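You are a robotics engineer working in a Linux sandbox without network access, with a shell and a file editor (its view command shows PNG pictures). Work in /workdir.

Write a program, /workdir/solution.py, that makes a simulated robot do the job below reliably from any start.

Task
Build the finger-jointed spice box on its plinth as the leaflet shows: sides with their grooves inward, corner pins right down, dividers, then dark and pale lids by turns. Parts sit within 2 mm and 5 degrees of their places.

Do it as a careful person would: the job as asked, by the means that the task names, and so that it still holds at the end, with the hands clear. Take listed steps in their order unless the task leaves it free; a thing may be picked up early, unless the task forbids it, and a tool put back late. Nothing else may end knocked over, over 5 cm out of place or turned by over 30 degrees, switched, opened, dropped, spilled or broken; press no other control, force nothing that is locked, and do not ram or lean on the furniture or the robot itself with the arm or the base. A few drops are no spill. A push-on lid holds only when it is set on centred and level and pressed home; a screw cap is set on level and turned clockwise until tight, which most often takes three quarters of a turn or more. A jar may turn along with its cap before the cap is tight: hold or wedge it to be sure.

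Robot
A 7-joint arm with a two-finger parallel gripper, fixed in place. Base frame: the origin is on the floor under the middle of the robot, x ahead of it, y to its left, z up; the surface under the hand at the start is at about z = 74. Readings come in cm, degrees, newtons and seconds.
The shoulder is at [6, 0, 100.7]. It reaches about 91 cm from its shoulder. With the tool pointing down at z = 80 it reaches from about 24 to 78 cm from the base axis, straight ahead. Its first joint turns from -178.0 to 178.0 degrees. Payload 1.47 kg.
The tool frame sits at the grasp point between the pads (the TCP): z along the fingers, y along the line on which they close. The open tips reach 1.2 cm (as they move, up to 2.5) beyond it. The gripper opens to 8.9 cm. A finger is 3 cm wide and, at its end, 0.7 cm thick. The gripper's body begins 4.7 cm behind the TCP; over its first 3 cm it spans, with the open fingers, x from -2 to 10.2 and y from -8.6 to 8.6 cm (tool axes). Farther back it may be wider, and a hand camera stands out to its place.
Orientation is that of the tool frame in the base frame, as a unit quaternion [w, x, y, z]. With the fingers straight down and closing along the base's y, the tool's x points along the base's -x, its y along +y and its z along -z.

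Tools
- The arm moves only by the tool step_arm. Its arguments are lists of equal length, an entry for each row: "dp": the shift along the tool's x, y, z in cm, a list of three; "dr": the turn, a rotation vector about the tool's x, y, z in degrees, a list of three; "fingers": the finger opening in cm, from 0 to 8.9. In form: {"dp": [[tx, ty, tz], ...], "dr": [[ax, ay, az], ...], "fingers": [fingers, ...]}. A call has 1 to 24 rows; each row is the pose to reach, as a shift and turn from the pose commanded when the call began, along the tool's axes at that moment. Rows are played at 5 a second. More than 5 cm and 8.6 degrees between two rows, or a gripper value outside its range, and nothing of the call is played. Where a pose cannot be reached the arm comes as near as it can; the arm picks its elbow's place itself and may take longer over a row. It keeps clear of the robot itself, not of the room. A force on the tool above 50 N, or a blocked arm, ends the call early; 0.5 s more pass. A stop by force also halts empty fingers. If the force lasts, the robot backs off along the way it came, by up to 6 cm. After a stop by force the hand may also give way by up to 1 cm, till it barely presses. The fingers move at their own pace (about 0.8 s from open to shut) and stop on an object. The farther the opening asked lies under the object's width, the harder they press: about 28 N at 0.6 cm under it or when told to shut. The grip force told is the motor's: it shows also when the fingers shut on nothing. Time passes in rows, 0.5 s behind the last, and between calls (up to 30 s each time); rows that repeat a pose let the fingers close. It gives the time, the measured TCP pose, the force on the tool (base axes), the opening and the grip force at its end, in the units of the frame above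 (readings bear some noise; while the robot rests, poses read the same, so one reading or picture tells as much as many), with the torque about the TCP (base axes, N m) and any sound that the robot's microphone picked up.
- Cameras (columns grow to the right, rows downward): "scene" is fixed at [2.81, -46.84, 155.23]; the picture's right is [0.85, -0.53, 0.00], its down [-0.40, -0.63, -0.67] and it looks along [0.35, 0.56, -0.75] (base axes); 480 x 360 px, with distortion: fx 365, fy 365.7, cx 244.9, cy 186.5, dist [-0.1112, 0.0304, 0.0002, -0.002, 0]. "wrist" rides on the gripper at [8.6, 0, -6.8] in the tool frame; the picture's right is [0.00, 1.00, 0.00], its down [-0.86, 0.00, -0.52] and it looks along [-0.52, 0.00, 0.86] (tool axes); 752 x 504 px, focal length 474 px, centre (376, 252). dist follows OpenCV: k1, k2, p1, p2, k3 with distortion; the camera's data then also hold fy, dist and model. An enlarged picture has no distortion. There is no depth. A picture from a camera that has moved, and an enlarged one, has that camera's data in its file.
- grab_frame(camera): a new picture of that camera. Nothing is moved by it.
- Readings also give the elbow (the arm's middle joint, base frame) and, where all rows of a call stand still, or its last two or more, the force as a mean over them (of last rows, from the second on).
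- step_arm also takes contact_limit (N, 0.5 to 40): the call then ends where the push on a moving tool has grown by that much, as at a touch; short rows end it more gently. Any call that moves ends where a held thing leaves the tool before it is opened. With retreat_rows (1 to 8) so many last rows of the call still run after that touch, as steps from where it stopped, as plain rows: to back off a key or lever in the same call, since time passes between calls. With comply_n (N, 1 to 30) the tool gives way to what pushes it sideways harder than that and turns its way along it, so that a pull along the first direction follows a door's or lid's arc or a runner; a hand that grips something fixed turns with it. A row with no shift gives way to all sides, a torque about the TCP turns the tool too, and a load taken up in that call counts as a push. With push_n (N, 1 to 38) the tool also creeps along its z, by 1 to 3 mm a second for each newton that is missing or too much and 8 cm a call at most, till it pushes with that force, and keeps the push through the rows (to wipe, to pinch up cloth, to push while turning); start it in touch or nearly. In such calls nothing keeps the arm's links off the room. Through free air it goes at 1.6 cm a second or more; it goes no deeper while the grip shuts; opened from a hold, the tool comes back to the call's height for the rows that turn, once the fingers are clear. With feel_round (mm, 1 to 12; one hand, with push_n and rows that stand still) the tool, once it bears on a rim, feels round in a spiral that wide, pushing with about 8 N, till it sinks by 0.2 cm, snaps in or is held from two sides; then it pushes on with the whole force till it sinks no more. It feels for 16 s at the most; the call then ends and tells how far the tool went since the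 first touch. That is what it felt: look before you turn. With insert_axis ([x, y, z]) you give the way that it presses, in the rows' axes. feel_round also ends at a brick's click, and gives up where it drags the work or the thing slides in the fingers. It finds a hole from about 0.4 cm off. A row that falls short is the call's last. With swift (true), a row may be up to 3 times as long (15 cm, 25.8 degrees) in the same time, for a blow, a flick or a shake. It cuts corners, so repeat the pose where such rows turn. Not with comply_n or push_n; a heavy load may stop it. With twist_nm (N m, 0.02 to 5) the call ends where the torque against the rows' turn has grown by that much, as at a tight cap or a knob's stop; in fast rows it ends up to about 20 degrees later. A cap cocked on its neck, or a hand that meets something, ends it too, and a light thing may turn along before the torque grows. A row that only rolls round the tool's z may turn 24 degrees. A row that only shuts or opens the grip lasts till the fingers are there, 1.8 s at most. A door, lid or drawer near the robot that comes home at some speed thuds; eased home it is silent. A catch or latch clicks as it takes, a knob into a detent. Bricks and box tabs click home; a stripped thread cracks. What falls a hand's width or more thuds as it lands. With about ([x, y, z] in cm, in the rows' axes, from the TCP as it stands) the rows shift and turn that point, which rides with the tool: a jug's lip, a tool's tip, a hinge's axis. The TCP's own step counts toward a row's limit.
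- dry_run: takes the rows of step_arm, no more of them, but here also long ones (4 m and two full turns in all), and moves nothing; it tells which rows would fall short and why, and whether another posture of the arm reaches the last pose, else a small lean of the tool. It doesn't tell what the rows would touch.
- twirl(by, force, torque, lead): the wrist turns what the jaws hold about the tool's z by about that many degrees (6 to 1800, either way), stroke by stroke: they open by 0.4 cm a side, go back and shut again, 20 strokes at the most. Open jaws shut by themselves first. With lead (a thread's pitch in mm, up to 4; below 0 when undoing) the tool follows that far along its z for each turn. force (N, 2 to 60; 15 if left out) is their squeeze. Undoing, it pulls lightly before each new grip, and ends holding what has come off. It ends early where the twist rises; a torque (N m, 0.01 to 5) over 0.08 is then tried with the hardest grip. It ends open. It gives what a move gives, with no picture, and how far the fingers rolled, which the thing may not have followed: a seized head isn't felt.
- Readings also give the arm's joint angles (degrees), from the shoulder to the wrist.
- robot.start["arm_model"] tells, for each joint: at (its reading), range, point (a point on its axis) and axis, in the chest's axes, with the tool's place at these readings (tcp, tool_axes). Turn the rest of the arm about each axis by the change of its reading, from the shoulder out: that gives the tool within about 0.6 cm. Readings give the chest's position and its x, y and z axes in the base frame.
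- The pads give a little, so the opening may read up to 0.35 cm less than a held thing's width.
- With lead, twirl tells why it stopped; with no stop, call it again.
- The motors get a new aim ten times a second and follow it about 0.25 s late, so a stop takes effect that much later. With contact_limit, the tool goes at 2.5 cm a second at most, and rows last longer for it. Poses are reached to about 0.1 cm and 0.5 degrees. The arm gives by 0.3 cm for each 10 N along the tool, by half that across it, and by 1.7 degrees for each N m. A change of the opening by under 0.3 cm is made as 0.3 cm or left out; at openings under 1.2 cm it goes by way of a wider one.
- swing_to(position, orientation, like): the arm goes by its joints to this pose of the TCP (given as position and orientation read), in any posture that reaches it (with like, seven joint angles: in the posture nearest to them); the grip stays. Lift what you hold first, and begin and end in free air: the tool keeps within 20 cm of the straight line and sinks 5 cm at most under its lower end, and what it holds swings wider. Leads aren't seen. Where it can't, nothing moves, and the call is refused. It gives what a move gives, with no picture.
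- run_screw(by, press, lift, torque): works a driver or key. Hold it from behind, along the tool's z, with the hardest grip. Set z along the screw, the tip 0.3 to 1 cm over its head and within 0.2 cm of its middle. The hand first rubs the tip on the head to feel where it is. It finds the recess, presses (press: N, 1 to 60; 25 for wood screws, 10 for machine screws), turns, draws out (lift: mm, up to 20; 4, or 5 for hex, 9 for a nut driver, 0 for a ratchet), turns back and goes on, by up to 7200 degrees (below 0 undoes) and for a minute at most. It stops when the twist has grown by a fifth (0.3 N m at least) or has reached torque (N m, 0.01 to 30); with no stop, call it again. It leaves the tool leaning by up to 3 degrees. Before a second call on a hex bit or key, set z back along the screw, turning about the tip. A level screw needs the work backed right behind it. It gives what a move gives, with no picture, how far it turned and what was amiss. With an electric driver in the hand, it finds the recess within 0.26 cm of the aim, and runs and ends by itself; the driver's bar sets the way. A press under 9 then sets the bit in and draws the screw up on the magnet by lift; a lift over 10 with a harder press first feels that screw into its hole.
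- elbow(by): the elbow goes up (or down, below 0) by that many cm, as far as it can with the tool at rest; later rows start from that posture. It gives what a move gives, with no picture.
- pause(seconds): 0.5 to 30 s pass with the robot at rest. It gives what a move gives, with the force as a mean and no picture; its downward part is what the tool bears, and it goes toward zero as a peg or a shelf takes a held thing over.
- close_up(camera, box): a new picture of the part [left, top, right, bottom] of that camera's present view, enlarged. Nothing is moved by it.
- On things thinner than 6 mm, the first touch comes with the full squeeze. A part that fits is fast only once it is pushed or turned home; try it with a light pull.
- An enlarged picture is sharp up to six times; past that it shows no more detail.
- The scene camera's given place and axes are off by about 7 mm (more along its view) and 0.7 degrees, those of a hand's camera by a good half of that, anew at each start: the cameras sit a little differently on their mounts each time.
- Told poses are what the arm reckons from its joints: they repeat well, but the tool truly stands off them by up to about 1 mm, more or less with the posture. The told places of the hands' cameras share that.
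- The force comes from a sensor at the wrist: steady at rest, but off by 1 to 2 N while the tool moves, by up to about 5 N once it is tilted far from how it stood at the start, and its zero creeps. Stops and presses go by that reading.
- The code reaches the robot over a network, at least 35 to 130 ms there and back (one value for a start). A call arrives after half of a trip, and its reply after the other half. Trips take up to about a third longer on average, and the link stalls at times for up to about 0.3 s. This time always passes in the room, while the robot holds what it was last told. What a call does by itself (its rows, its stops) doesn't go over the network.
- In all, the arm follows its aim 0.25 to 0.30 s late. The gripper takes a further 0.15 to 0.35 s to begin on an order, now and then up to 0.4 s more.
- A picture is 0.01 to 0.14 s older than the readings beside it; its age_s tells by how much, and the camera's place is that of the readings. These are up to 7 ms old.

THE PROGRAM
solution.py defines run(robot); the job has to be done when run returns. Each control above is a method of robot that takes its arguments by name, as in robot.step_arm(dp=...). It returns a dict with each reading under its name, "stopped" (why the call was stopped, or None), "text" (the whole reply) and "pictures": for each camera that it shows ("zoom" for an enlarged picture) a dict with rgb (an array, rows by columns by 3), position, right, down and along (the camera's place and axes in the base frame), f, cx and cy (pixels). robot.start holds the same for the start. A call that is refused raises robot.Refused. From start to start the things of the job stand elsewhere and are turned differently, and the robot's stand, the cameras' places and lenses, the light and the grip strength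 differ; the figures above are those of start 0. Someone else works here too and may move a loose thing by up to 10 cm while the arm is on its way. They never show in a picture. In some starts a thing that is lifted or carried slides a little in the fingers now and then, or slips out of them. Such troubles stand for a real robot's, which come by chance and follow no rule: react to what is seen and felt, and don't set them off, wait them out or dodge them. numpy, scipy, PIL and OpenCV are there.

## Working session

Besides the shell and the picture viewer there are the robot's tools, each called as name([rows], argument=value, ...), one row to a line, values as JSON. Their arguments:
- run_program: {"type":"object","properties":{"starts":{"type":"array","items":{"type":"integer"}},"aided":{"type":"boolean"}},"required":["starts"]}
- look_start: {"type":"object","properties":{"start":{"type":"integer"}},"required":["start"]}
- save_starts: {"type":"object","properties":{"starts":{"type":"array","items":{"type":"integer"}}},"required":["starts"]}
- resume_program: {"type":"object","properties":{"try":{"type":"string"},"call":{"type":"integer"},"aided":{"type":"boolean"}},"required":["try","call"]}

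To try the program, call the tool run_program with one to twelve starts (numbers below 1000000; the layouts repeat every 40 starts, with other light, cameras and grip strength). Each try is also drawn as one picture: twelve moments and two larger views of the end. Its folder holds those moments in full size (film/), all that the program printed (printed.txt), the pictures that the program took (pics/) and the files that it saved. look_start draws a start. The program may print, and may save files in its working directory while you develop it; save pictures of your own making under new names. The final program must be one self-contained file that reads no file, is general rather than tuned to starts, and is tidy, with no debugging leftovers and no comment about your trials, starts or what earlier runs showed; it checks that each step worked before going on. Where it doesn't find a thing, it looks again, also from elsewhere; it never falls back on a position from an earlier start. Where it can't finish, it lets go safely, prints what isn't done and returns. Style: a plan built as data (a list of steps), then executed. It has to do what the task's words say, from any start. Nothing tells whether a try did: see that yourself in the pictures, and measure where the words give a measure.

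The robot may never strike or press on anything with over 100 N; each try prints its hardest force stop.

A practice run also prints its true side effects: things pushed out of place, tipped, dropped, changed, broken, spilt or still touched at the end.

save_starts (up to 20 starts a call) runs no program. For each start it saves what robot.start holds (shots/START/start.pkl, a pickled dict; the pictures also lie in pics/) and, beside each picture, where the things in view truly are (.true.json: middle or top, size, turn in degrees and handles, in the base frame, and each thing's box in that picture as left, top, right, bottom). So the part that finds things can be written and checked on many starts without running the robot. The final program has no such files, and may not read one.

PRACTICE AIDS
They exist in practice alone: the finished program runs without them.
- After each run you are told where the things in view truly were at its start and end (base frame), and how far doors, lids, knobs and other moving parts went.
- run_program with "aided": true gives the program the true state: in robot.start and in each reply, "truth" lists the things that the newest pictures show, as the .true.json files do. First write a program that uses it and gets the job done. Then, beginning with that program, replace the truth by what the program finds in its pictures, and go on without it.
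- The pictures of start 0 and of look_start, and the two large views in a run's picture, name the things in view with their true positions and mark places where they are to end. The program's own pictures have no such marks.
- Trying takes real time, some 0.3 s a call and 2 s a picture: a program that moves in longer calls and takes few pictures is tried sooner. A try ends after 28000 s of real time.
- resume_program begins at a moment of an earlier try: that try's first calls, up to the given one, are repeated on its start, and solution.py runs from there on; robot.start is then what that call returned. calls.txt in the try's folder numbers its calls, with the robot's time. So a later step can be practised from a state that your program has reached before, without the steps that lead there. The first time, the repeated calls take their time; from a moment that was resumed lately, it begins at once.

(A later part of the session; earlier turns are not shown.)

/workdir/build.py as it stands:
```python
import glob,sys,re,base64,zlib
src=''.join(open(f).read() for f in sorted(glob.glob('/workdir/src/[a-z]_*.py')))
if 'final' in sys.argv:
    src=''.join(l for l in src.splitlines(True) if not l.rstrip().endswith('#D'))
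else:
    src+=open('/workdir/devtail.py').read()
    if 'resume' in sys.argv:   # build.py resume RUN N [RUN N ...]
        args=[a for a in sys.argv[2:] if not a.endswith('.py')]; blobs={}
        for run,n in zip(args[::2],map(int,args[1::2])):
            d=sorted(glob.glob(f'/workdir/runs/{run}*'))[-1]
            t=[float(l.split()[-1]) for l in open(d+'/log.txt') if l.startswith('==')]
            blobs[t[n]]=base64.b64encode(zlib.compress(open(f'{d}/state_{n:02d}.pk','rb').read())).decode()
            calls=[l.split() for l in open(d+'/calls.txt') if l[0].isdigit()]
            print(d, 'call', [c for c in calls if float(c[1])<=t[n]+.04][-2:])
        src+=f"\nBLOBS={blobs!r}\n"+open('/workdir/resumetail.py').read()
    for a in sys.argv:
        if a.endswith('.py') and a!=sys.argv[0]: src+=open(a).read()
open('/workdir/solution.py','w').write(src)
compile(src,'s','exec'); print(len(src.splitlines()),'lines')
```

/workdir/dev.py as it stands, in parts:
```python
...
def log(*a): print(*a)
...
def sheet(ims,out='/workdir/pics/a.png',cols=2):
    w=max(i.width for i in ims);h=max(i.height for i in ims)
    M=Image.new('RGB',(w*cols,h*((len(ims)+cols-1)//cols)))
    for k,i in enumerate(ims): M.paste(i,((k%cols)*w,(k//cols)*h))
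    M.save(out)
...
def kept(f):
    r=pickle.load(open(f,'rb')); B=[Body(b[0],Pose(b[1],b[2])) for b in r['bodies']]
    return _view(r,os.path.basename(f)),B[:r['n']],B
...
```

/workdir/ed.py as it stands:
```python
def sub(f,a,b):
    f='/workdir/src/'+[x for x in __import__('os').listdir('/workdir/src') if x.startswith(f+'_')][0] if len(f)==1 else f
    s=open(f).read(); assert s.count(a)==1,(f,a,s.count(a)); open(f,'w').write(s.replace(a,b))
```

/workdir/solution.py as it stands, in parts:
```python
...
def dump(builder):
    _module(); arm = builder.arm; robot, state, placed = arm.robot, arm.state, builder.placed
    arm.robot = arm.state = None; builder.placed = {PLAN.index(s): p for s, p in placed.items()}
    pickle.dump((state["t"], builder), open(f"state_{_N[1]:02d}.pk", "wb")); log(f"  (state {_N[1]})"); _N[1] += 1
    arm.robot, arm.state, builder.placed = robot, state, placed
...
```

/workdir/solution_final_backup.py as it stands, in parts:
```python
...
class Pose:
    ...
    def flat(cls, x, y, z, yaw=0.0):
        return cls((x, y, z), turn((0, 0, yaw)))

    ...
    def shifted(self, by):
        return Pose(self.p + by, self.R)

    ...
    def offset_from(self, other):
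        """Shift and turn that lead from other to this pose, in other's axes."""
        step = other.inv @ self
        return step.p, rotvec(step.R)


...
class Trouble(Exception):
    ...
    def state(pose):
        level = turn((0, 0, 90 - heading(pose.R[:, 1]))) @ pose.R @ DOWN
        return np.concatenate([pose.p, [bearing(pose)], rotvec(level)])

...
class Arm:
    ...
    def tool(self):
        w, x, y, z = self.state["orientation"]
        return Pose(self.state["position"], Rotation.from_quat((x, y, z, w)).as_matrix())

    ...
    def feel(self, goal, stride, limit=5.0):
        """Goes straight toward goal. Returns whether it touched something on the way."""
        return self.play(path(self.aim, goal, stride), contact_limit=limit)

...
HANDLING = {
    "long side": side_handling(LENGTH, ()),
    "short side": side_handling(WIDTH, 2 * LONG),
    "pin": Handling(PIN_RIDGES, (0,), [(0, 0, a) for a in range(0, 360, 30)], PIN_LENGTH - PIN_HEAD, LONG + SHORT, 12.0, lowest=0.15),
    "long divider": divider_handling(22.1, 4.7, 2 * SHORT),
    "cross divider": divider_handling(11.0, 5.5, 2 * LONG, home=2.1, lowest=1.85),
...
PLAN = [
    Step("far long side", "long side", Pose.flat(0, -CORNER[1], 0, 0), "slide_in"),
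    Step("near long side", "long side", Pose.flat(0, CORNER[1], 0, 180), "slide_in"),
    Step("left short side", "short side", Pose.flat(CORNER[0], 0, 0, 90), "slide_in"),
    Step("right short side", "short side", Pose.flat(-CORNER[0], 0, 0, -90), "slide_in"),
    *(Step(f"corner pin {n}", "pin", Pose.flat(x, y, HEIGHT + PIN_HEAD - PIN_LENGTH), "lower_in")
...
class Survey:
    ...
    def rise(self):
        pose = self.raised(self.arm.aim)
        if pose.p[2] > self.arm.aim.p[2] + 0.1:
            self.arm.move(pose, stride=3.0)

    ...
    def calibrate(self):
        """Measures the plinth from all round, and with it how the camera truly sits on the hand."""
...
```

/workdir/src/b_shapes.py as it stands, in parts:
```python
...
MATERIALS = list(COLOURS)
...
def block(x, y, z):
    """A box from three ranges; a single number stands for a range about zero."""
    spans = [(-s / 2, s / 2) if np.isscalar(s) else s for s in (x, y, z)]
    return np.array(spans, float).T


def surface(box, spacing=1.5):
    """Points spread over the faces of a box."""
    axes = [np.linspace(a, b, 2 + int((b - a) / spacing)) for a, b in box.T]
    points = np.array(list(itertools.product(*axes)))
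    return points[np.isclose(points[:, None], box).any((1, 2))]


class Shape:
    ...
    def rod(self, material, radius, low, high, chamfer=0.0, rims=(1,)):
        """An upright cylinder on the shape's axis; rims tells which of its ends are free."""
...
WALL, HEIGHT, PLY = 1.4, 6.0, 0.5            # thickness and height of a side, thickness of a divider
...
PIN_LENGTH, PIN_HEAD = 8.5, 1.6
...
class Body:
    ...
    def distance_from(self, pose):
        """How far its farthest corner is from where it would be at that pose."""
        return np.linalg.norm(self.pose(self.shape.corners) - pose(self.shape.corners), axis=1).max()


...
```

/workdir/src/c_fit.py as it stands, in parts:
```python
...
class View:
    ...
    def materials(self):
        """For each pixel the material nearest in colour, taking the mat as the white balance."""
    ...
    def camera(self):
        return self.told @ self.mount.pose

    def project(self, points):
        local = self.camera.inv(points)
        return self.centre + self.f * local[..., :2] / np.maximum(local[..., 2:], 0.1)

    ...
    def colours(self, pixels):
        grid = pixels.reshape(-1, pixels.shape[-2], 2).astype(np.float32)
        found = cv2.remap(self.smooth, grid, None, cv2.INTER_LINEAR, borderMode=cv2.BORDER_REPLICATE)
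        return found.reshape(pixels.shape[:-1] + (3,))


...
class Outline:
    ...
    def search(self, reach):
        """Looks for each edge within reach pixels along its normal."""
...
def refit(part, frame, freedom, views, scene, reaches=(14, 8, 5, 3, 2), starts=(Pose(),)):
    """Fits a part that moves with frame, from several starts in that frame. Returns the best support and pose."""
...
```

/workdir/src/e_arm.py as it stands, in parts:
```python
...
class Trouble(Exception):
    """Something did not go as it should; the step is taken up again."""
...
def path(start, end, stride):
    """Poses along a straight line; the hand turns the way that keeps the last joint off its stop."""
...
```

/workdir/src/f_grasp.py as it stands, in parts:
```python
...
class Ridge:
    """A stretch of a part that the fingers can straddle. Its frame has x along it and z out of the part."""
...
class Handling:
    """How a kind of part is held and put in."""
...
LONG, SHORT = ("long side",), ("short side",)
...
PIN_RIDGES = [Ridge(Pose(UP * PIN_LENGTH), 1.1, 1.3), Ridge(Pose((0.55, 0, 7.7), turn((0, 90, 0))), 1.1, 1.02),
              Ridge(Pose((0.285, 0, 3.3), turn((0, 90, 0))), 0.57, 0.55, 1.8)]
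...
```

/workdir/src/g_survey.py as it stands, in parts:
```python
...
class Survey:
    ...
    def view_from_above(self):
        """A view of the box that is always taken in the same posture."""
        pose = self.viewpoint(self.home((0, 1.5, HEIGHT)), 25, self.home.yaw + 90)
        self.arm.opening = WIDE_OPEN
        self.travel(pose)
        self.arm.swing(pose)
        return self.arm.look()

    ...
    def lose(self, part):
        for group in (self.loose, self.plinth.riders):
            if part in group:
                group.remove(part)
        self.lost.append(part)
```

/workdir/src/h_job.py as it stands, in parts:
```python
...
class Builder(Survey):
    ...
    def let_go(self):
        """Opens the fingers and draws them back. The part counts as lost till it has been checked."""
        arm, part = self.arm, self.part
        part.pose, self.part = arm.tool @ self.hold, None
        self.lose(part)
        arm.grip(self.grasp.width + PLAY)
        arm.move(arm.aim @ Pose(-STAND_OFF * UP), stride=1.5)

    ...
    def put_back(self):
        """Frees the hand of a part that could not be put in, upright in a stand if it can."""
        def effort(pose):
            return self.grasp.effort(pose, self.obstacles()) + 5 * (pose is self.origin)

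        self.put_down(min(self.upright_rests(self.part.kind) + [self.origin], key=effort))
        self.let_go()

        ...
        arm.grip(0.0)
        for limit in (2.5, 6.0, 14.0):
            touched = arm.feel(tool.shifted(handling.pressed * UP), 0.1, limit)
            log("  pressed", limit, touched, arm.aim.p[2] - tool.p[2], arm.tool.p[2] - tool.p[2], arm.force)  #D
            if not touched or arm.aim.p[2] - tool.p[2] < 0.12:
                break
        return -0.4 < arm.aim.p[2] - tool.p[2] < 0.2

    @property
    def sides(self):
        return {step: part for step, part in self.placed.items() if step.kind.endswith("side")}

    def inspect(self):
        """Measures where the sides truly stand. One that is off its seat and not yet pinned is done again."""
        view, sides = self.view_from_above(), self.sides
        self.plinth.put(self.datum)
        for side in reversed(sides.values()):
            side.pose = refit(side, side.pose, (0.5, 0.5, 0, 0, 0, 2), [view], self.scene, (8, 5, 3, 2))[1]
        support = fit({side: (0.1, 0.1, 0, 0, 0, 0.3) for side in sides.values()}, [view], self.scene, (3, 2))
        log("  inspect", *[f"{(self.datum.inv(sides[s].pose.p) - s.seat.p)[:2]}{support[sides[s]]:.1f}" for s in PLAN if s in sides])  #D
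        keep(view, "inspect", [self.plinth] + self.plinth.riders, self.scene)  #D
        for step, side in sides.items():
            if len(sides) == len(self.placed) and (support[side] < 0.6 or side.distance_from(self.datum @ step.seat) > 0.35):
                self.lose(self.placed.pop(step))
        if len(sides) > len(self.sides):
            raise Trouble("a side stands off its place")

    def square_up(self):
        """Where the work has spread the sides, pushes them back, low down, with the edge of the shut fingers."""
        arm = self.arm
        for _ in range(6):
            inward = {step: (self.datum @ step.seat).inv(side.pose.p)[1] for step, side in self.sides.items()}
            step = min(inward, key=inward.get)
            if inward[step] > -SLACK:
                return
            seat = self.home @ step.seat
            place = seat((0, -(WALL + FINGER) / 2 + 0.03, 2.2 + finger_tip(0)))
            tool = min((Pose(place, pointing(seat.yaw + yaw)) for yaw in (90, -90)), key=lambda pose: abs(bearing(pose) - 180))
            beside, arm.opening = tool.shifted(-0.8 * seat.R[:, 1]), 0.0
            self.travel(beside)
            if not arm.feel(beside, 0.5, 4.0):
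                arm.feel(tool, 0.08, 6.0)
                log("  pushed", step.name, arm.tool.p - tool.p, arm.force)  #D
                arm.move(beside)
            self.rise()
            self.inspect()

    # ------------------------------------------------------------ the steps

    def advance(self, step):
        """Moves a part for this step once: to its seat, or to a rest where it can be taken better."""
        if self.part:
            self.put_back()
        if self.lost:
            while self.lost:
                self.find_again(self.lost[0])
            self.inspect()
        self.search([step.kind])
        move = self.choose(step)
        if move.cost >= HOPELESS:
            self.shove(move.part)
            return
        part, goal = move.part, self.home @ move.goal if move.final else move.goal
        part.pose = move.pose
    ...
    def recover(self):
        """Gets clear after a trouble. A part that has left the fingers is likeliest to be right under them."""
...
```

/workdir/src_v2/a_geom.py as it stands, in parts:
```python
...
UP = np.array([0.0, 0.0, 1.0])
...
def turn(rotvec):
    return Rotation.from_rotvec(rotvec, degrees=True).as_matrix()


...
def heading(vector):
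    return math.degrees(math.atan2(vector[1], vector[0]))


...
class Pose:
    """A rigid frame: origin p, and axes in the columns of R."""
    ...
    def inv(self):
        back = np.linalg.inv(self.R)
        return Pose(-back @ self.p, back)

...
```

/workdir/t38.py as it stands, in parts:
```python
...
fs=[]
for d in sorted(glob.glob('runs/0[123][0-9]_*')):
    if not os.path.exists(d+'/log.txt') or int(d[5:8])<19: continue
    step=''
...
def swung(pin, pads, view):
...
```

```bash
cd /workdir && export OMP_NUM_THREADS=1 && cat > t39.py <<'E'
from dev import *
ims=[]; R=[]
for d in sorted(glob.glob('runs/0[123][0-9]_*')):
    if not os.path.exists(d+'/log.txt') or int(d[5:8])<19: continue
    fs=sorted(glob.glob(d+'/v*inspect.pk')); seen=0; out=[]
    for f in fs:
        v,B,S=kept(f); pins=[b for b in B if b.kind=='pin']
        if len(pins)==seen and f!=fs[-1]: continue
        for pin in (pins if f==fs[-1] else pins[-1:]):
            px=v.project(pin.pose(0.25*np.array([(x,y,0) for x in (-1,0,1) for y in (-1,0,1)])+PIN_LENGTH*UP))
            m=v.materials[tuple(np.round(px).astype(int).T[::-1])]
            c=v.colours(px[None])[0]; bl=np.median(np.log((c[:,2]+8)/(c[:,0]+8)))
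            s,p=refit(pin,pin.pose,(0.3,0.3,0,0,0,0),[v],S,(8,5,3,2))
            out.append('%d %.1f %.2f %.2f'%((m==MATERIALS.index('brass')).sum(),bl,s,np.linalg.norm(p.p-pin.pose.p)))
            if f!=fs[-1]:
                q=px[4]; ims.append(Image.fromarray(v.rgb).crop((int(q[0])-35,int(q[1])-35,int(q[0])+35,int(q[1])+35)).resize((110,110)))
        seen=len(pins)
    print(d[5:],' | '.join(out),flush=True)
sheet(ims,cols=12)
E
python3 t39.py
```

```text
019_start44 9 -1.0 0.97 0.04 | 9 -1.2 0.94 0.11 | 6 -1.1 0.74 0.03 | 9 -1.0 0.80 0.04 | 9 -1.2 0.88 0.05 | 8 -1.1 0.90 0.04 | 9 -1.2 0.97 0.06
019_start45 5 -0.6 0.75 0.39 | 9 -1.1 0.90 0.04 | 6 -0.6 0.69 0.32 | 2 -0.2 0.00 0.00 | 8 -1.1 0.89 0.07 | 3 -0.1 0.00 0.00 | 9 -1.1 0.85 0.08
019_start46 6 -0.8 0.00 0.00 | 9 -1.2 0.96 0.10 | 3 0.0 0.00 0.00 | 6 -0.9 0.00 0.00 | 9 -1.1 0.90 0.06 | 3 -0.0 0.00 0.00 | 9 -1.1 0.95 0.08
019_start47 4 -0.6 0.00 0.00 | 9 -1.2 0.93 0.05 | 5 -0.8 0.00 0.00 | 5 -0.7 0.00 0.00 | 9 -1.1 0.93 0.06 | 2 -0.3 0.00 0.00 | 8 -1.1 0.81 0.04
020_start4 
021_start44 
022_start47 
023_start48 8 -0.7 0.96 0.06 | 9 -1.1 0.93 0.07 | 8 -1.1 1.00 0.05 | 9 -1.1 0.87 0.06 | 9 -0.8 1.00 0.03 | 9 -1.1 0.93 0.04 | 9 -1.1 0.90 0.08 | 9 -1.1 0.88 0.06
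023_start49 8 -0.9 0.84 0.02 | 9 -1.1 0.93 0.07 | 9 -1.1 0.70 0.01 | 9 -1.2 0.95 0.08 | 9 -0.9 0.60 0.03 | 9 -1.1 0.94 0.02 | 8 -1.1 0.86 0.04 | 9 -1.1 0.94 0.06
023_start50 9 -0.9 0.90 0.04 | 9 -1.2 0.94 0.03 | 9 -1.1 0.68 0.02 | 9 -1.2 0.94 0.05 | 9 -0.8 0.79 0.05 | 9 -1.2 0.82 0.05 | 9 -1.1 0.90 0.04 | 9 -1.2 0.88 0.05
023_start51 9 -1.1 0.56 0.26 | 9 -1.3 0.85 0.06 | 6 -1.2 0.80 0.04 | 7 -1.3 0.92 0.09 | 9 -1.1 0.69 0.03 | 9 -1.3 0.88 0.10 | 6 -1.2 0.94 0.04 | 8 -1.3 0.81 0.07
023_start52 8 -1.0 1.00 0.05 | 9 -1.2 0.89 0.06 | 8 -1.2 0.90 0.08 | 9 -1.2 0.90 0.08 | 8 -1.0 0.77 0.07 | 9 -1.2 0.96 0.06 | 9 -1.1 0.94 0.07 | 9 -1.2 0.86 0.06
023_start53 9 -0.7 0.83 0.05 | 9 -1.1 0.93 0.09 | 8 -1.0 0.78 0.06 | 9 -1.1 0.95 0.06 | 8 -0.7 0.78 0.03 | 9 -1.1 0.91 0.09 | 8 -1.1 0.88 0.06 | 9 -1.1 0.87 0.05
023_start54 9 -0.9 1.00 0.05 | 9 -1.0 0.91 0.03 | 7 -1.0 0.68 0.03 | 9 -1.0 0.88 0.04 | 9 -0.9 0.70 0.05 | 9 -1.0 0.85 0.03 | 9 -1.0 0.94 0.06 | 9 -1.0 0.80 0.03
023_start55 3 -0.0 0.00 0.00
024_start56 3 -0.3 0.00 0.00 | 9 -1.1 0.93 0.05 | 4 -0.4 0.00 0.00 | 2 -0.2 0.00 0.00 | 9 -1.1 0.95 0.07 | 3 -0.4 0.00 0.00 | 9 -1.2 0.97 0.10
024_start57 9 -0.8 0.93 0.05 | 9 -1.1 0.88 0.05 | 3 -0.2 0.30 0.35 | 8 -1.1 0.95 0.10 | 9 -0.7 1.00 0.07 | 9 -1.1 0.96 0.06 | 4 -0.3 0.45 0.31 | 9 -1.1 0.87 0.10
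024_start58 3 -0.1 0.00 0.00 | 8 -1.1 0.88 0.04 | 6 -0.9 1.00 0.04 | 9 -1.2 0.96 0.08 | 4 -0.1 0.00 0.00 | 9 -1.1 0.89 0.12 | 5 -0.9 1.00 0.08 | 8 -1.2 0.97 0.14
024_start59 8 -0.9 0.88 0.07 | 9 -1.0 0.89 0.06 | 8 -1.0 0.78 0.09 | 9 -1.1 0.88 0.11 | 9 -0.9 0.81 0.03 | 8 -1.0 0.88 0.11 | 9 -1.0 0.84 0.06 | 9 -1.1 0.94 0.10
025_start60 4 -0.1 0.00 0.00 | 9 -1.2 0.86 0.05 | 3 -0.1 0.00 0.00 | 9 -1.2 0.96 0.08 | 3 0.0 0.00 0.00 | 9 -1.1 0.90 0.06 | 2 -0.0 0.00 0.00 | 9 -1.1 0.97 0.08
025_start61 
025_start62 
025_start96 9 -1.0 0.55 0.23 | 9 -1.1 0.96 0.04 | 9 -1.1 0.88 0.06 | 9 -0.9 0.84 0.05 | 9 -1.1 0.91 0.05 | 9 -1.1 0.80 0.04 | 8 -1.1 0.96 0.01
027_start61 
028_start62 
029_start96 9 -1.1 0.96 0.04 | 9 -0.7 0.84 0.03 | 9 -1.1 0.95 0.05 | 9 -1.1 0.90 0.01 | 9 -1.1 0.96 0.02
030_start101 
030_start104 
030_start110 9 -1.1 1.00 0.07 | 9 -1.2 0.94 0.08 | 0 0.3 0.34 0.20 | 9 -1.2 0.97 0.08 | 9 -1.1 0.84 0.08 | 9 -1.2 0.88 0.10 | 0 0.4 0.44 0.17 | 8 -1.2 0.93 0.08
030_start136 5 -0.6 0.97 0.10 | 9 -1.2 0.90 0.09 | 8 -1.1 0.68 0.04 | 8 -1.2 0.97 0.11 | 6 -0.6 0.92 0.10 | 9 -1.1 0.90 0.08 | 9 -1.1 0.68 0.02 | 9 -1.2 0.98 0.01
```

View /workdir/pics/a.png

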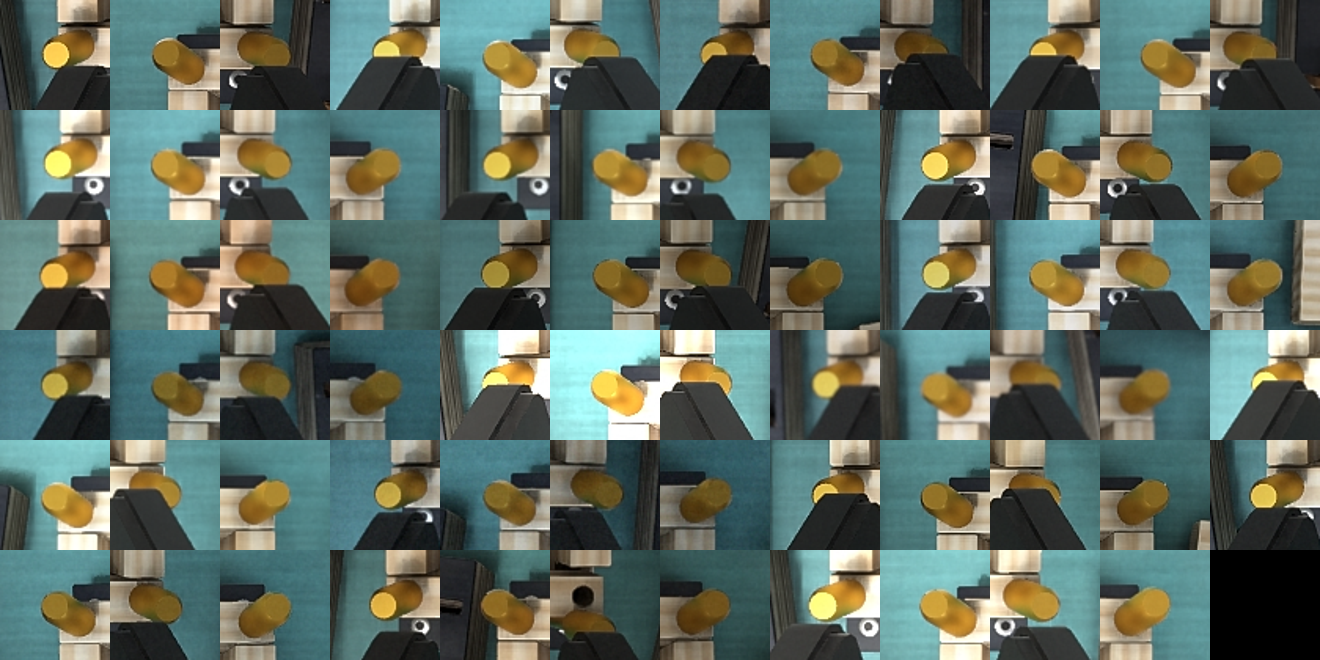

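```bash
cd /workdir && export OMP_NUM_THREADS=1 && cat > t39.py <<'E'
from dev import *
for d in sorted(glob.glob('runs/0[123][0-9]_*')):
    if not os.path.exists(d+'/log.txt') or int(d[5:8])<19: continue
    fs=sorted(glob.glob(d+'/v*inspect.pk')); out={}
    for f in fs:
        v,B,S=kept(f); pins=[b for b in B if b.kind=='pin']
        for k,pin in enumerate(pins):
            px=v.project(pin.pose(surface(block(0.4,0.4,(6.9,6.9)),0.2)))
            m=v.materials[tuple(np.round(px).astype(int).T[::-1])]
            c=v.colours(px[None])[0]; bl=np.median(np.log((c[:,2]+8)/(c[:,0]+8)))
            out.setdefault(k,[]).append(((m==MATERIALS.index('brass')).mean(),bl,np.median(c[:,0])))
    print(d[5:],*['| %.2f-%.2f %.1f..%.1f r%d'%(np.min(o,0)[0],np.max(o,0)[0],np.min(o,0)[1],np.max(o,0)[1],np.min(o,0)[2]) for o in out.values()],flush=True)
E
python3 t39.py
```

```text
019_start44 | 1.00-1.00 -1.4..-1.4 r116 | 1.00-1.00 -1.4..-1.4 r132 | 1.00-1.00 -1.4..-1.4 r114 | 1.00-1.00 -1.4..-1.4 r91
019_start45 | 0.81-0.94 -1.3..-1.3 r148 | 1.00-1.00 -1.3..-1.3 r173 | 1.00-1.00 -1.3..-1.3 r153 | 1.00-1.00 -1.3..-1.3 r137
019_start46 | 0.88-1.00 -1.4..-1.3 r101 | 1.00-1.00 -1.4..-1.4 r122 | 0.94-0.94 -1.4..-1.3 r85 | 1.00-1.00 -1.4..-1.4 r76
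019_start47 | 0.88-1.00 -1.4..-1.4 r120 | 1.00-1.00 -1.4..-1.4 r141 | 1.00-1.00 -1.4..-1.4 r107 | 1.00-1.00 -1.4..-1.4 r100
020_start4
021_start44
022_start47
023_start48 | 1.00-1.00 -1.4..-1.3 r162 | 1.00-1.00 -1.4..-1.4 r177 | 1.00-1.00 -1.4..-1.3 r144 | 1.00-1.00 -1.4..-1.4 r124
023_start49 | 1.00-1.00 -1.4..-1.4 r135 | 1.00-1.00 -1.4..-1.4 r149 | 1.00-1.00 -1.4..-1.4 r127 | 1.00-1.00 -1.4..-1.4 r111
023_start50 | 1.00-1.00 -1.5..-1.4 r138 | 1.00-1.00 -1.4..-1.4 r136 | 1.00-1.00 -1.4..-1.4 r123 | 1.00-1.00 -1.5..-1.4 r102
023_start51 | 1.00-1.00 -1.6..-1.5 r141 | 1.00-1.00 -1.6..-1.5 r142 | 1.00-1.00 -1.6..-1.5 r133 | 1.00-1.00 -1.6..-1.6 r101
023_start52 | 1.00-1.00 -1.5..-1.4 r98 | 1.00-1.00 -1.5..-1.4 r116 | 1.00-1.00 -1.5..-1.4 r94 | 1.00-1.00 -1.5..-1.5 r85
023_start53 | 1.00-1.00 -1.4..-1.3 r137 | 1.00-1.00 -1.4..-1.3 r149 | 1.00-1.00 -1.4..-1.3 r119 | 1.00-1.00 -1.4..-1.4 r107
023_start54 | 1.00-1.00 -1.3..-1.2 r100 | 1.00-1.00 -1.3..-1.2 r109 | 1.00-1.00 -1.3..-1.2 r101 | 1.00-1.00 -1.2..-1.2 r77
023_start55 | 0.50-0.50 -0.9..-0.9 r110
024_start56 | 0.75-1.00 -1.4..-1.2 r206 | 1.00-1.00 -1.4..-1.4 r243 | 0.50-0.75 -1.2..-1.0 r179 | 1.00-1.00 -1.4..-1.4 r192
024_start57 | 0.75-1.00 -1.4..-1.3 r128 | 1.00-1.00 -1.4..-1.3 r122 | 0.75-1.00 -1.4..-1.3 r117 | 1.00-1.00 -1.4..-1.3 r98
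024_start58 | 0.50-0.81 -1.4..-1.0 r139 | 1.00-1.00 -1.5..-1.4 r136 | 0.25-0.75 -1.3..-0.4 r107 | 1.00-1.00 -1.4..-1.4 r114
024_start59 | 1.00-1.00 -1.3..-1.2 r92 | 1.00-1.00 -1.3..-1.2 r81 | 1.00-1.00 -1.3..-1.2 r82 | 1.00-1.00 -1.3..-1.2 r63
025_start60 | 0.50-0.75 -1.4..-1.0 r80 | 1.00-1.00 -1.4..-1.4 r110 | 0.31-0.50 -0.9..-0.5 r79 | 1.00-1.00 -1.4..-1.4 r98
025_start61
025_start62
025_start96 | 1.00-1.00 -1.4..-1.4 r115 | 1.00-1.00 -1.4..-1.4 r129 | 1.00-1.00 -1.4..-1.4 r106 | 1.00-1.00 -1.3..-1.3 r98
027_start61
028_start62
029_start96 | 1.00-1.00 -1.4..-1.3 r143 | 1.00-1.00 -1.4..-1.3 r147 | 1.00-1.00 -1.4..-1.3 r129 | 1.00-1.00 -1.4..-1.3 r107
030_start101
030_start104
030_start110 | 1.00-1.00 -1.5..-1.4 r101 | 1.00-1.00 -1.5..-1.4 r79 | 0.00-0.00 -0.5..-0.4 r11 | 1.00-1.00 -1.5..-1.4 r77
030_start136 | 1.00-1.00 -1.4..-1.4 r173 | 0.94-1.00 -1.5..-1.4 r137 | 1.00-1.00 -1.5..-1.4 r160 | 1.00-1.00 -1.5..-1.4 r129
```

```bash
cd /workdir && export OMP_NUM_THREADS=1 && python3 - <<'E'
from ed import sub
sub('c','''def fit_mount(mount''','''def swung(pin, pads, view):
    """The pose of a pin that may have swung between the pads. It mirrors the room, so its round end is looked for."""
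    leans = np.arange(-14, 14, 0.2)
    poses = [pads @ Pose(R=turn((0, lean, 0))) @ pads.inv @ pin for lean in leans]
    ends = np.array([pose((0, 0, 0.45)) for pose in poses])
    pixels, radii = view.project(ends), SHANK * view.f / view.camera.inv(ends)[:, 2]
    angles = np.radians(heading(pixels[-1] - pixels[0]) + np.linspace(-50, 50, 15))
    arc = np.column_stack([np.cos(angles), np.sin(angles)])
    inner, outer = (np.log(view.colours(pixels[:, None] + (radii + aside)[:, None, None] * arc) + 20) for aside in (-1.2, 1.2))
    steps = np.linalg.norm(outer - inner, axis=2)
    passed = np.maximum.accumulate(steps[:, 6:9].mean(1))           # what lies beyond an edge is not the pin
    scores = np.sqrt(steps[5:]).mean(1) ** 2 - 1.5 * passed[:-5]
    best = 5 + scores.argmax()
    log("  lean", leans[best], scores.max())  #D
    return poses[best] if abs(leans[best]) > 1.3 and scores.max() > 0.12 else pin


def fit_mount(mount''')
sub('b','PIN_LENGTH, PIN_HEAD = 8.5, 1.6','PIN_LENGTH, PIN_HEAD, SHANK = 8.5, 1.6, 0.285')
sub('b','.rod("brass", 0.285, 0.45','.rod("brass", SHANK, 0.45')
sub('f','Ridge(Pose((0.285, 0, 3.3), turn((0, 90, 0))), 0.57, 0.55, 1.8)','Ridge(Pose((SHANK, 0, 3.3), turn((0, 90, 0))), 2 * SHANK, 0.55, 1.8)')
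sub('f','''    "pin": Handling(PIN_RIDGES, (0,), [(0, 0, a) for a in range(0, 360, 30)], PIN_LENGTH - PIN_HEAD, LONG + SHORT, 12.0, lowest=0.15),
''','''    "pin": PIN,
''')
sub('f','''LID_RIDGES =''','''PIN = Handling(PIN_RIDGES, (0,), [(0, 0, a) for a in range(0, 360, 30)], PIN_LENGTH - PIN_HEAD, LONG + SHORT, 12.0, lowest=0.15,
               freedom=(0, 0, 0.04, 0, 0, 0), slips=tuple(Pose(rise * UP) for rise in np.arange(-0.6, 3.3, 0.15)))
LID_RIDGES =''')
sub('h','''            log("  hold", round(firm''','''            if part.kind == "pin" and self.hold.R[2, 2] < -0.92:         # else its head hides its end
                part.pose = swung(part.pose, pads, view)
            log("  hold", round(firm''')
sub('h','''        """Measures where the sides truly stand. One that is off its seat and not yet pinned is done again."""
        view, sides = self.view_from_above(), self.sides
''','''        """Measures where the sides truly stand. An unpinned one that is off its seat, or a pin beside its bore, is done again."""
        sides = self.sides
        if not sides:
            return
        view = self.view_from_above()
''')
sub('h','''        for step, side in sides.items():
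            if len(sides) == len(self.placed) and (support[side] < 0.6 or side.distance_from(self.datum @ step.seat) > 0.35):
                self.lose(self.placed.pop(step))
        if len(sides) > len(self.sides):
            raise Trouble("a side stands off its place")
''','''        amiss = [step for step, side in sides.items() if len(sides) == len(self.placed)
                 and (support[side] < 0.6 or side.distance_from(self.datum @ step.seat) > 0.35)]
        amiss += [step for step, part in self.placed.items() if step.kind == "pin" and not view.has("brass", part.pose(UNDER_HEAD))]
        for step in amiss:
            self.lose(self.placed.pop(step))
        if amiss:
            raise Trouble(f"the {amiss[0].name} stands off its place")
''')
sub('c','''    def colours(self, pixels):''','''    def has(self, material, points):
        """Whether the material shows at any of these points."""
        columns, rows = np.round(self.project(points)).astype(int).T
        return MATERIALS.index(material) in self.materials[rows, columns]

    def colours(self, pixels):''')
sub('h','''PATIENCE = 12 ''','''UNDER_HEAD = surface(block(0.4, 0.4, 0.0), 0.2) + (PIN_LENGTH - PIN_HEAD) * UP      # where a pin covers its bore
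PATIENCE = 12 ''')
sub('h','''        self.search([step.kind])
''','''        if step.squared:
            self.square_up()
        self.search([step.kind])
''')
sub('g','''    method: str             # the method of Builder that puts the part there
''','''    method: str             # the method of Builder that puts the part there
    squared: bool = False   # whether the sides have to stand square before it
''')
sub('g','''HEIGHT + PIN_HEAD - PIN_LENGTH), "lower_in")''','''HEIGHT + PIN_HEAD - PIN_LENGTH), "lower_in", squared=True)''')
sub('g','self.home((0, 1.5, HEIGHT))','self.home((0, 2.8, HEIGHT))')
E
sed -n '/def build/,$p' src/h_job.py; cat resumetail.py
```

```text
    def build(self):
        """Works through the plan. Returns the steps that are not done."""
        moves = Counter()
        while (steps := [step for step in PLAN if step not in self.placed]) and moves[steps[0]] < PATIENCE:
            log("==", steps[0].name, self.arm.state["t"])  #D
            dump(self)  #D
            moves[steps[0]] += 1
            try:
                self.advance(steps[0])
            except Trouble as trouble:
                print(f"{steps[0].name}: {trouble}")
                log("TROUBLE", trouble)  #D
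                with suppress(Trouble):
                    self.recover()
        return steps


def run(robot):
    builder, undone = Builder(robot), PLAN
    try:
        builder.calibrate()
        builder.search(HANDLING)
        undone = builder.build()
        if builder.part:
            builder.put_back()
        if not undone:
            builder.square_up()
        builder.rise()
    except Trouble as trouble:
        print(trouble)
    print("not done: " + ", ".join(step.name for step in undone) if undone else "the box is built")

def run(robot):
    builder = resumed(robot, BLOBS[min(BLOBS, key=lambda t: abs(t - robot.start["t"]))])
    if MORE:
        first = next(k for k, s in enumerate(PLAN) if s not in builder.placed); del PLAN[first + MORE:]
        kinds = Counter(s.kind for s in PLAN)
    print("undone", [s.name for s in builder.build()])
    builder.view_from_above()
MORE = 0
```

```bash
cd /workdir && export OMP_NUM_THREADS=1 && python3 - <<'E'
s=open('src/h_job.py').read()
s=s[:s.index('    def build(self):')]+'''    @property
    def undone(self):
        return [step for step in PLAN if step not in self.placed]

    def build(self):
        """Works through the plan, taking a step up again after a trouble."""
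        moves = Counter()
        while self.undone:
            step = self.undone[0]
            log("==", step.name, self.arm.state["t"])  #D
            dump(self)  #D
            moves[step] += 1
            if moves[step] > PATIENCE:
                raise Trouble(f"{step.name}: given up")
            try:
                self.advance(step)
            except Trouble as trouble:
                print(f"{step.name}: {trouble}")
                log("TROUBLE", trouble)  #D
                with suppress(Trouble):
                    self.recover()

    def withdraw(self):
        """Frees the hand and takes it clear. A part that cannot be put back is set down where it is."""
        with suppress(Trouble):
            if self.part:
                self.put_back()
        with suppress(Trouble):
            if self.part:
                self.arm.feel(self.arm.aim.shifted(-25 * UP), 0.3, 3.0)
                self.let_go()
            if self.plinth:
                self.rise()


def run(robot):
    builder = Builder(robot)
    try:
        builder.calibrate()
        builder.search(HANDLING)
        builder.build()
        builder.square_up()
    except Trouble as trouble:
        print(trouble)
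    builder.withdraw()
    undone = ", ".join(step.name for step in builder.undone)
    print(f"not done: {undone}" if undone else "the box is built")
'''
open('src/h_job.py','w').write(s)
s=open('resumetail.py').read().replace('print("undone", [s.name for s in builder.build()])','with suppress(Trouble): builder.build()\n    print("undone", [s.name for s in builder.undone])')
open('resumetail.py','w').write(s)
E
python3 - <<'E'
from dev import *
# offline check of the new pieces
for n in ('030_start110/v046','030_start110/v045','030_start136/v052','019_start45/v047'):
    v,B,S=kept(glob.glob('runs/'+n+'_hold.pk')[0]); part=B[0]
    pads = Pose.flat(*v.tool((0, 0, 1.5)), heading(v.tool.R[:, 1]) - 90)
    print((v.tool.inv@part.pose).R[2,2], swung(part.pose,pads,v).offset_from(part.pose))
v,B,S=kept('runs/030_start110/v048_inspect.pk'); print([v.has('brass',b.pose(UNDER_HEAD)) for b in B if b.kind=='pin'], UNDER_HEAD.shape)
E
python3 build.py final && cp solution.py solution_final_backup.py && python3 build.py inject.py
```

```text
  lean -3.600000000000037 0.53053224
-0.9999957862177326 (array([ 0.519, -0.   ,  0.017]), array([ 0.  , -3.6 , -0.01]))
  lean -4.973799150320701e-14 0.44460213
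-0.9999957862177328 (array([0., 0., 0.]), array([ 0.,  0., -0.]))
  lean -3.600000000000037 0.17619014
-0.9999957553074798 (array([ 0.521, -0.   ,  0.018]), array([ 0.   , -3.6  , -0.006]))
  lean -4.973799150320701e-14 0.59705305
-0.999999731108387 (array([0., 0., 0.]), array([-0., -0., -0.]))
[True, True, False] (32, 3)
1730 lines
1854 lines
```

run_program(starts=[101,104,63,64], aided=true)

```text
start 101: the program ran to its end; ended at 1261 s after 632 calls; force stops 0; side effects: none; picture: runs/031_start101/film.png
truly, at the start (base frame, cm): long finger-jointed side middle [45.1, 47.1, 77.4], turned 85.0 degrees; short finger-jointed side middle [33.7, 48.1, 77.4], turned 85.0 degrees; long finger-jointed side middle [50.7, 46.7, 77.4], turned 85.0 degrees; short finger-jointed side middle [39.4, 47.6, 77.4], turned 85.0 degrees; long divider middle [56.2, 46.2, 76.7], turned -95.0 degrees; cross divider middle [34.7, -8.4, 77.1], turned -89.0 degrees; cross divider middle [39.5, -8.3, 77.1], turned -89.0 degrees; cross divider middle [44.3, -8.2, 77.1], turned -89.0 degrees; brass corner pin middle [29.9, -25.5, 78.8], turned -86.0 degrees; brass corner pin middle [34.7, -25.2, 78.8], turned -86.0 degrees; brass corner pin middle [30.2, -30.3, 78.8], turned -86.0 degrees; brass corner pin middle [35.0, -30.0, 78.8], turned -86.0 degrees; walnut bay lid middle [64.2, -7.4, 75.6], turned -92.0 degrees; pine bay lid middle [53.9, -8.5, 75.6], turned -76.0 degrees; walnut bay lid middle [43.7, -24.9, 75.6], turned 88.0 degrees; pine bay lid middle [62.1, -22.7, 75.6], turned -1.0 degrees
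truly, at the end (base frame, cm): long finger-jointed side middle [52.8, 15.2, 79.3], turned 90.0 degrees; short finger-jointed side middle [46.9, 26.7, 79.3], turned -180.0 degrees; long finger-jointed side middle [40.9, 15.2, 79.3], turned -90.0 degrees; short finger-jointed side middle [46.9, 3.8, 79.3], turned 0.0 degrees; long divider middle [46.9, 15.2, 79.1], turned -90.0 degrees; cross divider middle [32.3, -8.5, 75.7], turned -89.0 degrees; cross divider middle [46.8, 15.2, 79.5], turned 0.0 degrees; cross divider middle [46.8, 20.7, 79.5], turned 0.0 degrees; brass corner pin middle [40.9, 3.7, 79.7], turned -78.0 degrees; brass corner pin middle [52.7, 26.7, 79.6], turned 5.0 degrees; brass corner pin middle [41.0, 26.7, 79.6], turned -1.0 degrees; brass corner pin middle [52.7, 3.7, 79.7], turned -55.0 degrees; walnut bay lid middle [64.2, -7.4, 75.6], turned -92.0 degrees; pine bay lid middle [53.9, -8.5, 75.6], turned -76.0 degrees; walnut bay lid middle [43.7, -24.9, 75.6], turned 88.0 degrees; walnut plinth middle [46.8, 15.2, 75.8], turned -90.0 degrees
corner pin 2: injected drop
corner pin 3: injected drop
corner pin 4: injected drop
long divider: injected drop
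cross divider 1: injected drop
cross divider 3: the cross divider cannot be taken as it lies
cross divider 3: the cross divider cannot be taken as it lies
cross divider 3: the cross divider cannot be taken as it lies
gave up

start 104: the program ran to its end; ended at 914 s after 400 calls; force stops 0; side effects: none; picture: runs/031_start104/film.png
truly, at the start (base frame, cm): long finger-jointed side middle [3.8, 71.1, 77.4], turned 133.0 degrees; short finger-jointed side middle [-4.6, 63.4, 77.4], turned 133.0 degrees; long finger-jointed side middle [8.0, 75.0, 77.4], turned 133.0 degrees; short finger-jointed side middle [-0.4, 67.2, 77.4], turned 133.0 degrees; long divider middle [12.0, 78.7, 76.7], turned -47.0 degrees; cross divider middle [33.7, 21.4, 77.1], turned -50.0 degrees; cross divider middle [37.3, 24.5, 77.1], turned -50.0 degrees; cross divider middle [41.0, 27.6, 77.1], turned -50.0 degrees; brass corner pin middle [44.7, 10.6, 78.8], turned -44.0 degrees; brass corner pin middle [48.0, 14.0, 78.8], turned -44.0 degrees; brass corner pin middle [48.1, 7.3, 78.8], turned -44.0 degrees; brass corner pin middle [51.5, 10.7, 78.8], turned -44.0 degrees; walnut bay lid middle [54.5, 36.5, 75.6], turned -54.0 degrees; pine bay lid middle [45.8, 33.9, 75.6], turned -43.0 degrees; walnut bay lid middle [56.7, 20.3, 75.6], turned 158.0 degrees; pine bay lid middle [69.7, 32.9, 75.6], turned -137.0 degrees
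truly, at the end (base frame, cm): long finger-jointed side middle [30.0, 51.8, 79.3], turned 135.0 degrees; short finger-jointed side middle [-4.8, 63.2, 77.4], turned 132.0 degrees; long finger-jointed side middle [16.7, 38.6, 74.7], turned -45.0 degrees; short finger-jointed side middle [-0.6, 67.1, 77.4], turned 132.0 degrees; long divider middle [11.9, 78.5, 76.7], turned -48.0 degrees; cross divider middle [33.7, 21.4, 77.1], turned -50.0 degrees; cross divider middle [37.3, 24.5, 77.1], turned -50.0 degrees; cross divider middle [41.0, 27.6, 77.1], turned -50.0 degrees; brass corner pin middle [44.7, 10.6, 78.8], turned -44.0 degrees; brass corner pin middle [48.0, 14.0, 78.8], turned -44.0 degrees; brass corner pin middle [48.1, 7.3, 78.8], turned -44.0 degrees; brass corner pin middle [51.5, 10.7, 78.8], turned -44.0 degrees; walnut bay lid middle [54.5, 36.5, 75.6], turned -54.0 degrees; pine bay lid middle [45.8, 33.9, 75.6], turned -43.0 degrees; walnut bay lid middle [56.7, 20.3, 75.6], turned 158.0 degrees; pine bay lid middle [69.7, 32.9, 75.6], turned -137.0 degrees
far long side: injected drop
near long side: the side does not slide in
near long side: the side does not slide in
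near long side: the side does not slide in
near long side: the long side cannot be taken as it lies
near long side: the long side cannot be taken as it lies
near long side: the long side cannot be taken as it lies
gave up

start 63: the program ran to its end; ended at 1259 s after 591 calls; force stops 0; side effects: none; picture: runs/031_start63/film.png
truly, at the start (base frame, cm): long finger-jointed side middle [41.9, 37.9, 77.4], turned 95.0 degrees; short finger-jointed side middle [30.5, 36.8, 77.4], turned 95.0 degrees; long finger-jointed side middle [47.5, 38.4, 77.4], turned 95.0 degrees; short finger-jointed side middle [36.2, 37.4, 77.4], turned 95.0 degrees; long divider middle [53.0, 39.0, 76.7], turned -85.0 degrees; cross divider middle [25.3, -20.8, 77.1], turned -76.0 degrees; cross divider middle [30.0, -19.6, 77.1], turned -76.0 degrees; cross divider middle [34.6, -18.5, 77.1], turned -76.0 degrees; walnut bay lid middle [54.7, -18.4, 75.6], turned -80.0 degrees; pine bay lid middle [45.9, -18.5, 75.6], turned -85.0 degrees; walnut bay lid middle [44.0, -34.7, 75.6], turned -91.0 degrees; pine bay lid middle [60.3, -37.0, 75.6], turned 113.0 degrees; walnut plinth middle [41.8, 5.3, 75.8], turned -90.0 degrees; leaflet middle [71.5, -2.7, 87.3], turned -95.0 degrees; small slotted board middle [30.0, -19.6, 74.9], turned -76.0 degrees
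truly, at the end (base frame, cm): long finger-jointed side middle [35.9, 5.3, 79.3], turned -90.0 degrees; short finger-jointed side middle [41.8, -6.2, 79.3], turned 0.0 degrees; long finger-jointed side middle [47.7, 5.3, 79.3], turned 90.0 degrees; short finger-jointed side middle [41.8, 16.8, 79.3], turned -180.0 degrees; long divider middle [56.9, 39.2, 75.2], turned -85.0 degrees; cross divider middle [25.3, -20.8, 77.1], turned -76.0 degrees; cross divider middle [30.0, -19.6, 77.1], turned -76.0 degrees; cross divider middle [34.6, -18.5, 77.1], turned -76.0 degrees; brass corner pin middle [35.9, -6.2, 79.6], turned -41.0 degrees; brass corner pin middle [47.7, -6.1, 79.6], turned -44.0 degrees; brass corner pin middle [35.9, 16.7, 79.6], turned -11.0 degrees; brass corner pin middle [47.7, 16.7, 79.6], turned -3.0 degrees; walnut bay lid middle [54.7, -18.4, 75.6], turned -80.0 degrees; pine bay lid middle [45.9, -18.5, 75.6], turned -85.0 degrees; pine bay lid middle [60.3, -37.0, 75.6], turned 113.0 degrees; walnut plinth middle [41.8, 5.3, 75.8], turned -90.0 degrees
far long side: injected drop
far long side: the long side has been moved
near long side: injected drop
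corner pin 2: injected drop
corner pin 4: injected drop
long divider: injected drop
long divider: the long divider cannot be taken as it lies
long divider: the long divider cannot be taken as it lies
long divider: the long divider cannot be taken as it lies
gave up

start 64: the program ran to its end; ended at 1636 s after 678 calls; force stops 0; side effects: none; picture: runs/031_start64/film.png
truly, at the start (base frame, cm): long finger-jointed side middle [3.8, 71.1, 77.4], turned 133.0 degrees; short finger-jointed side middle [-4.6, 63.4, 77.4], turned 133.0 degrees; long finger-jointed side middle [8.0, 75.0, 77.4], turned 133.0 degrees; short finger-jointed side middle [-0.4, 67.2, 77.4], turned 133.0 degrees; long divider middle [12.0, 78.7, 76.7], turned -47.0 degrees; cross divider middle [33.7, 21.4, 77.1], turned -50.0 degrees; cross divider middle [37.3, 24.5, 77.1], turned -50.0 degrees; cross divider middle [41.0, 27.6, 77.1], turned -50.0 degrees; brass corner pin middle [44.7, 10.6, 78.8], turned -44.0 degrees; brass corner pin middle [48.0, 14.0, 78.8], turned -44.0 degrees; brass corner pin middle [48.1, 7.3, 78.8], turned -44.0 degrees; brass corner pin middle [51.5, 10.7, 78.8], turned -44.0 degrees; walnut bay lid middle [54.5, 36.5, 75.6], turned -54.0 degrees; pine bay lid middle [45.8, 33.9, 75.6], turned -43.0 degrees; walnut bay lid middle [56.7, 20.3, 75.6], turned 158.0 degrees; pine bay lid middle [69.7, 32.9, 75.6], turned -137.0 degrees
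truly, at the end (base frame, cm): long finger-jointed side middle [30.1, 51.6, 79.3], turned 135.0 degrees; short finger-jointed side middle [17.7, 55.6, 79.3], turned -135.0 degrees; long finger-jointed side middle [21.6, 43.2, 79.3], turned -45.0 degrees; short finger-jointed side middle [1.4, 56.9, 81.0], turned 43.0 degrees; long divider middle [12.0, 78.7, 76.7], turned -47.0 degrees; cross divider middle [33.7, 21.4, 77.1], turned -50.0 degrees; cross divider middle [37.3, 24.5, 77.1], turned -50.0 degrees; cross divider middle [41.0, 27.6, 77.1], turned -50.0 degrees; brass corner pin middle [44.7, 10.6, 78.8], turned -44.0 degrees; brass corner pin middle [48.0, 14.0, 78.8], turned -44.0 degrees; brass corner pin middle [48.1, 7.3, 78.8], turned -44.0 degrees; brass corner pin middle [51.5, 10.7, 78.8], turned -44.0 degrees; walnut bay lid middle [54.5, 36.5, 75.6], turned -54.0 degrees; pine bay lid middle [45.8, 33.9, 75.6], turned -43.0 degrees; walnut bay lid middle [56.7, 20.3, 75.6], turned 158.0 degrees; pine bay lid middle [69.7, 32.9, 75.6], turned -137.0 degrees
left short side: injected drop
right short side: stopped in row 24: the arm was blocked (arm near the robot's body); the commanded pose is now the measured one
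right short side: given up
not done: right short side, corner pin 1, corner pin 2, corner pin 3, corner pin 4, long divider, cross divider 1, cross divider 2, cross divider 3, dark lid on bay 1, pale lid on bay 2, dark lid on bay 3, pale lid on bay 4
```

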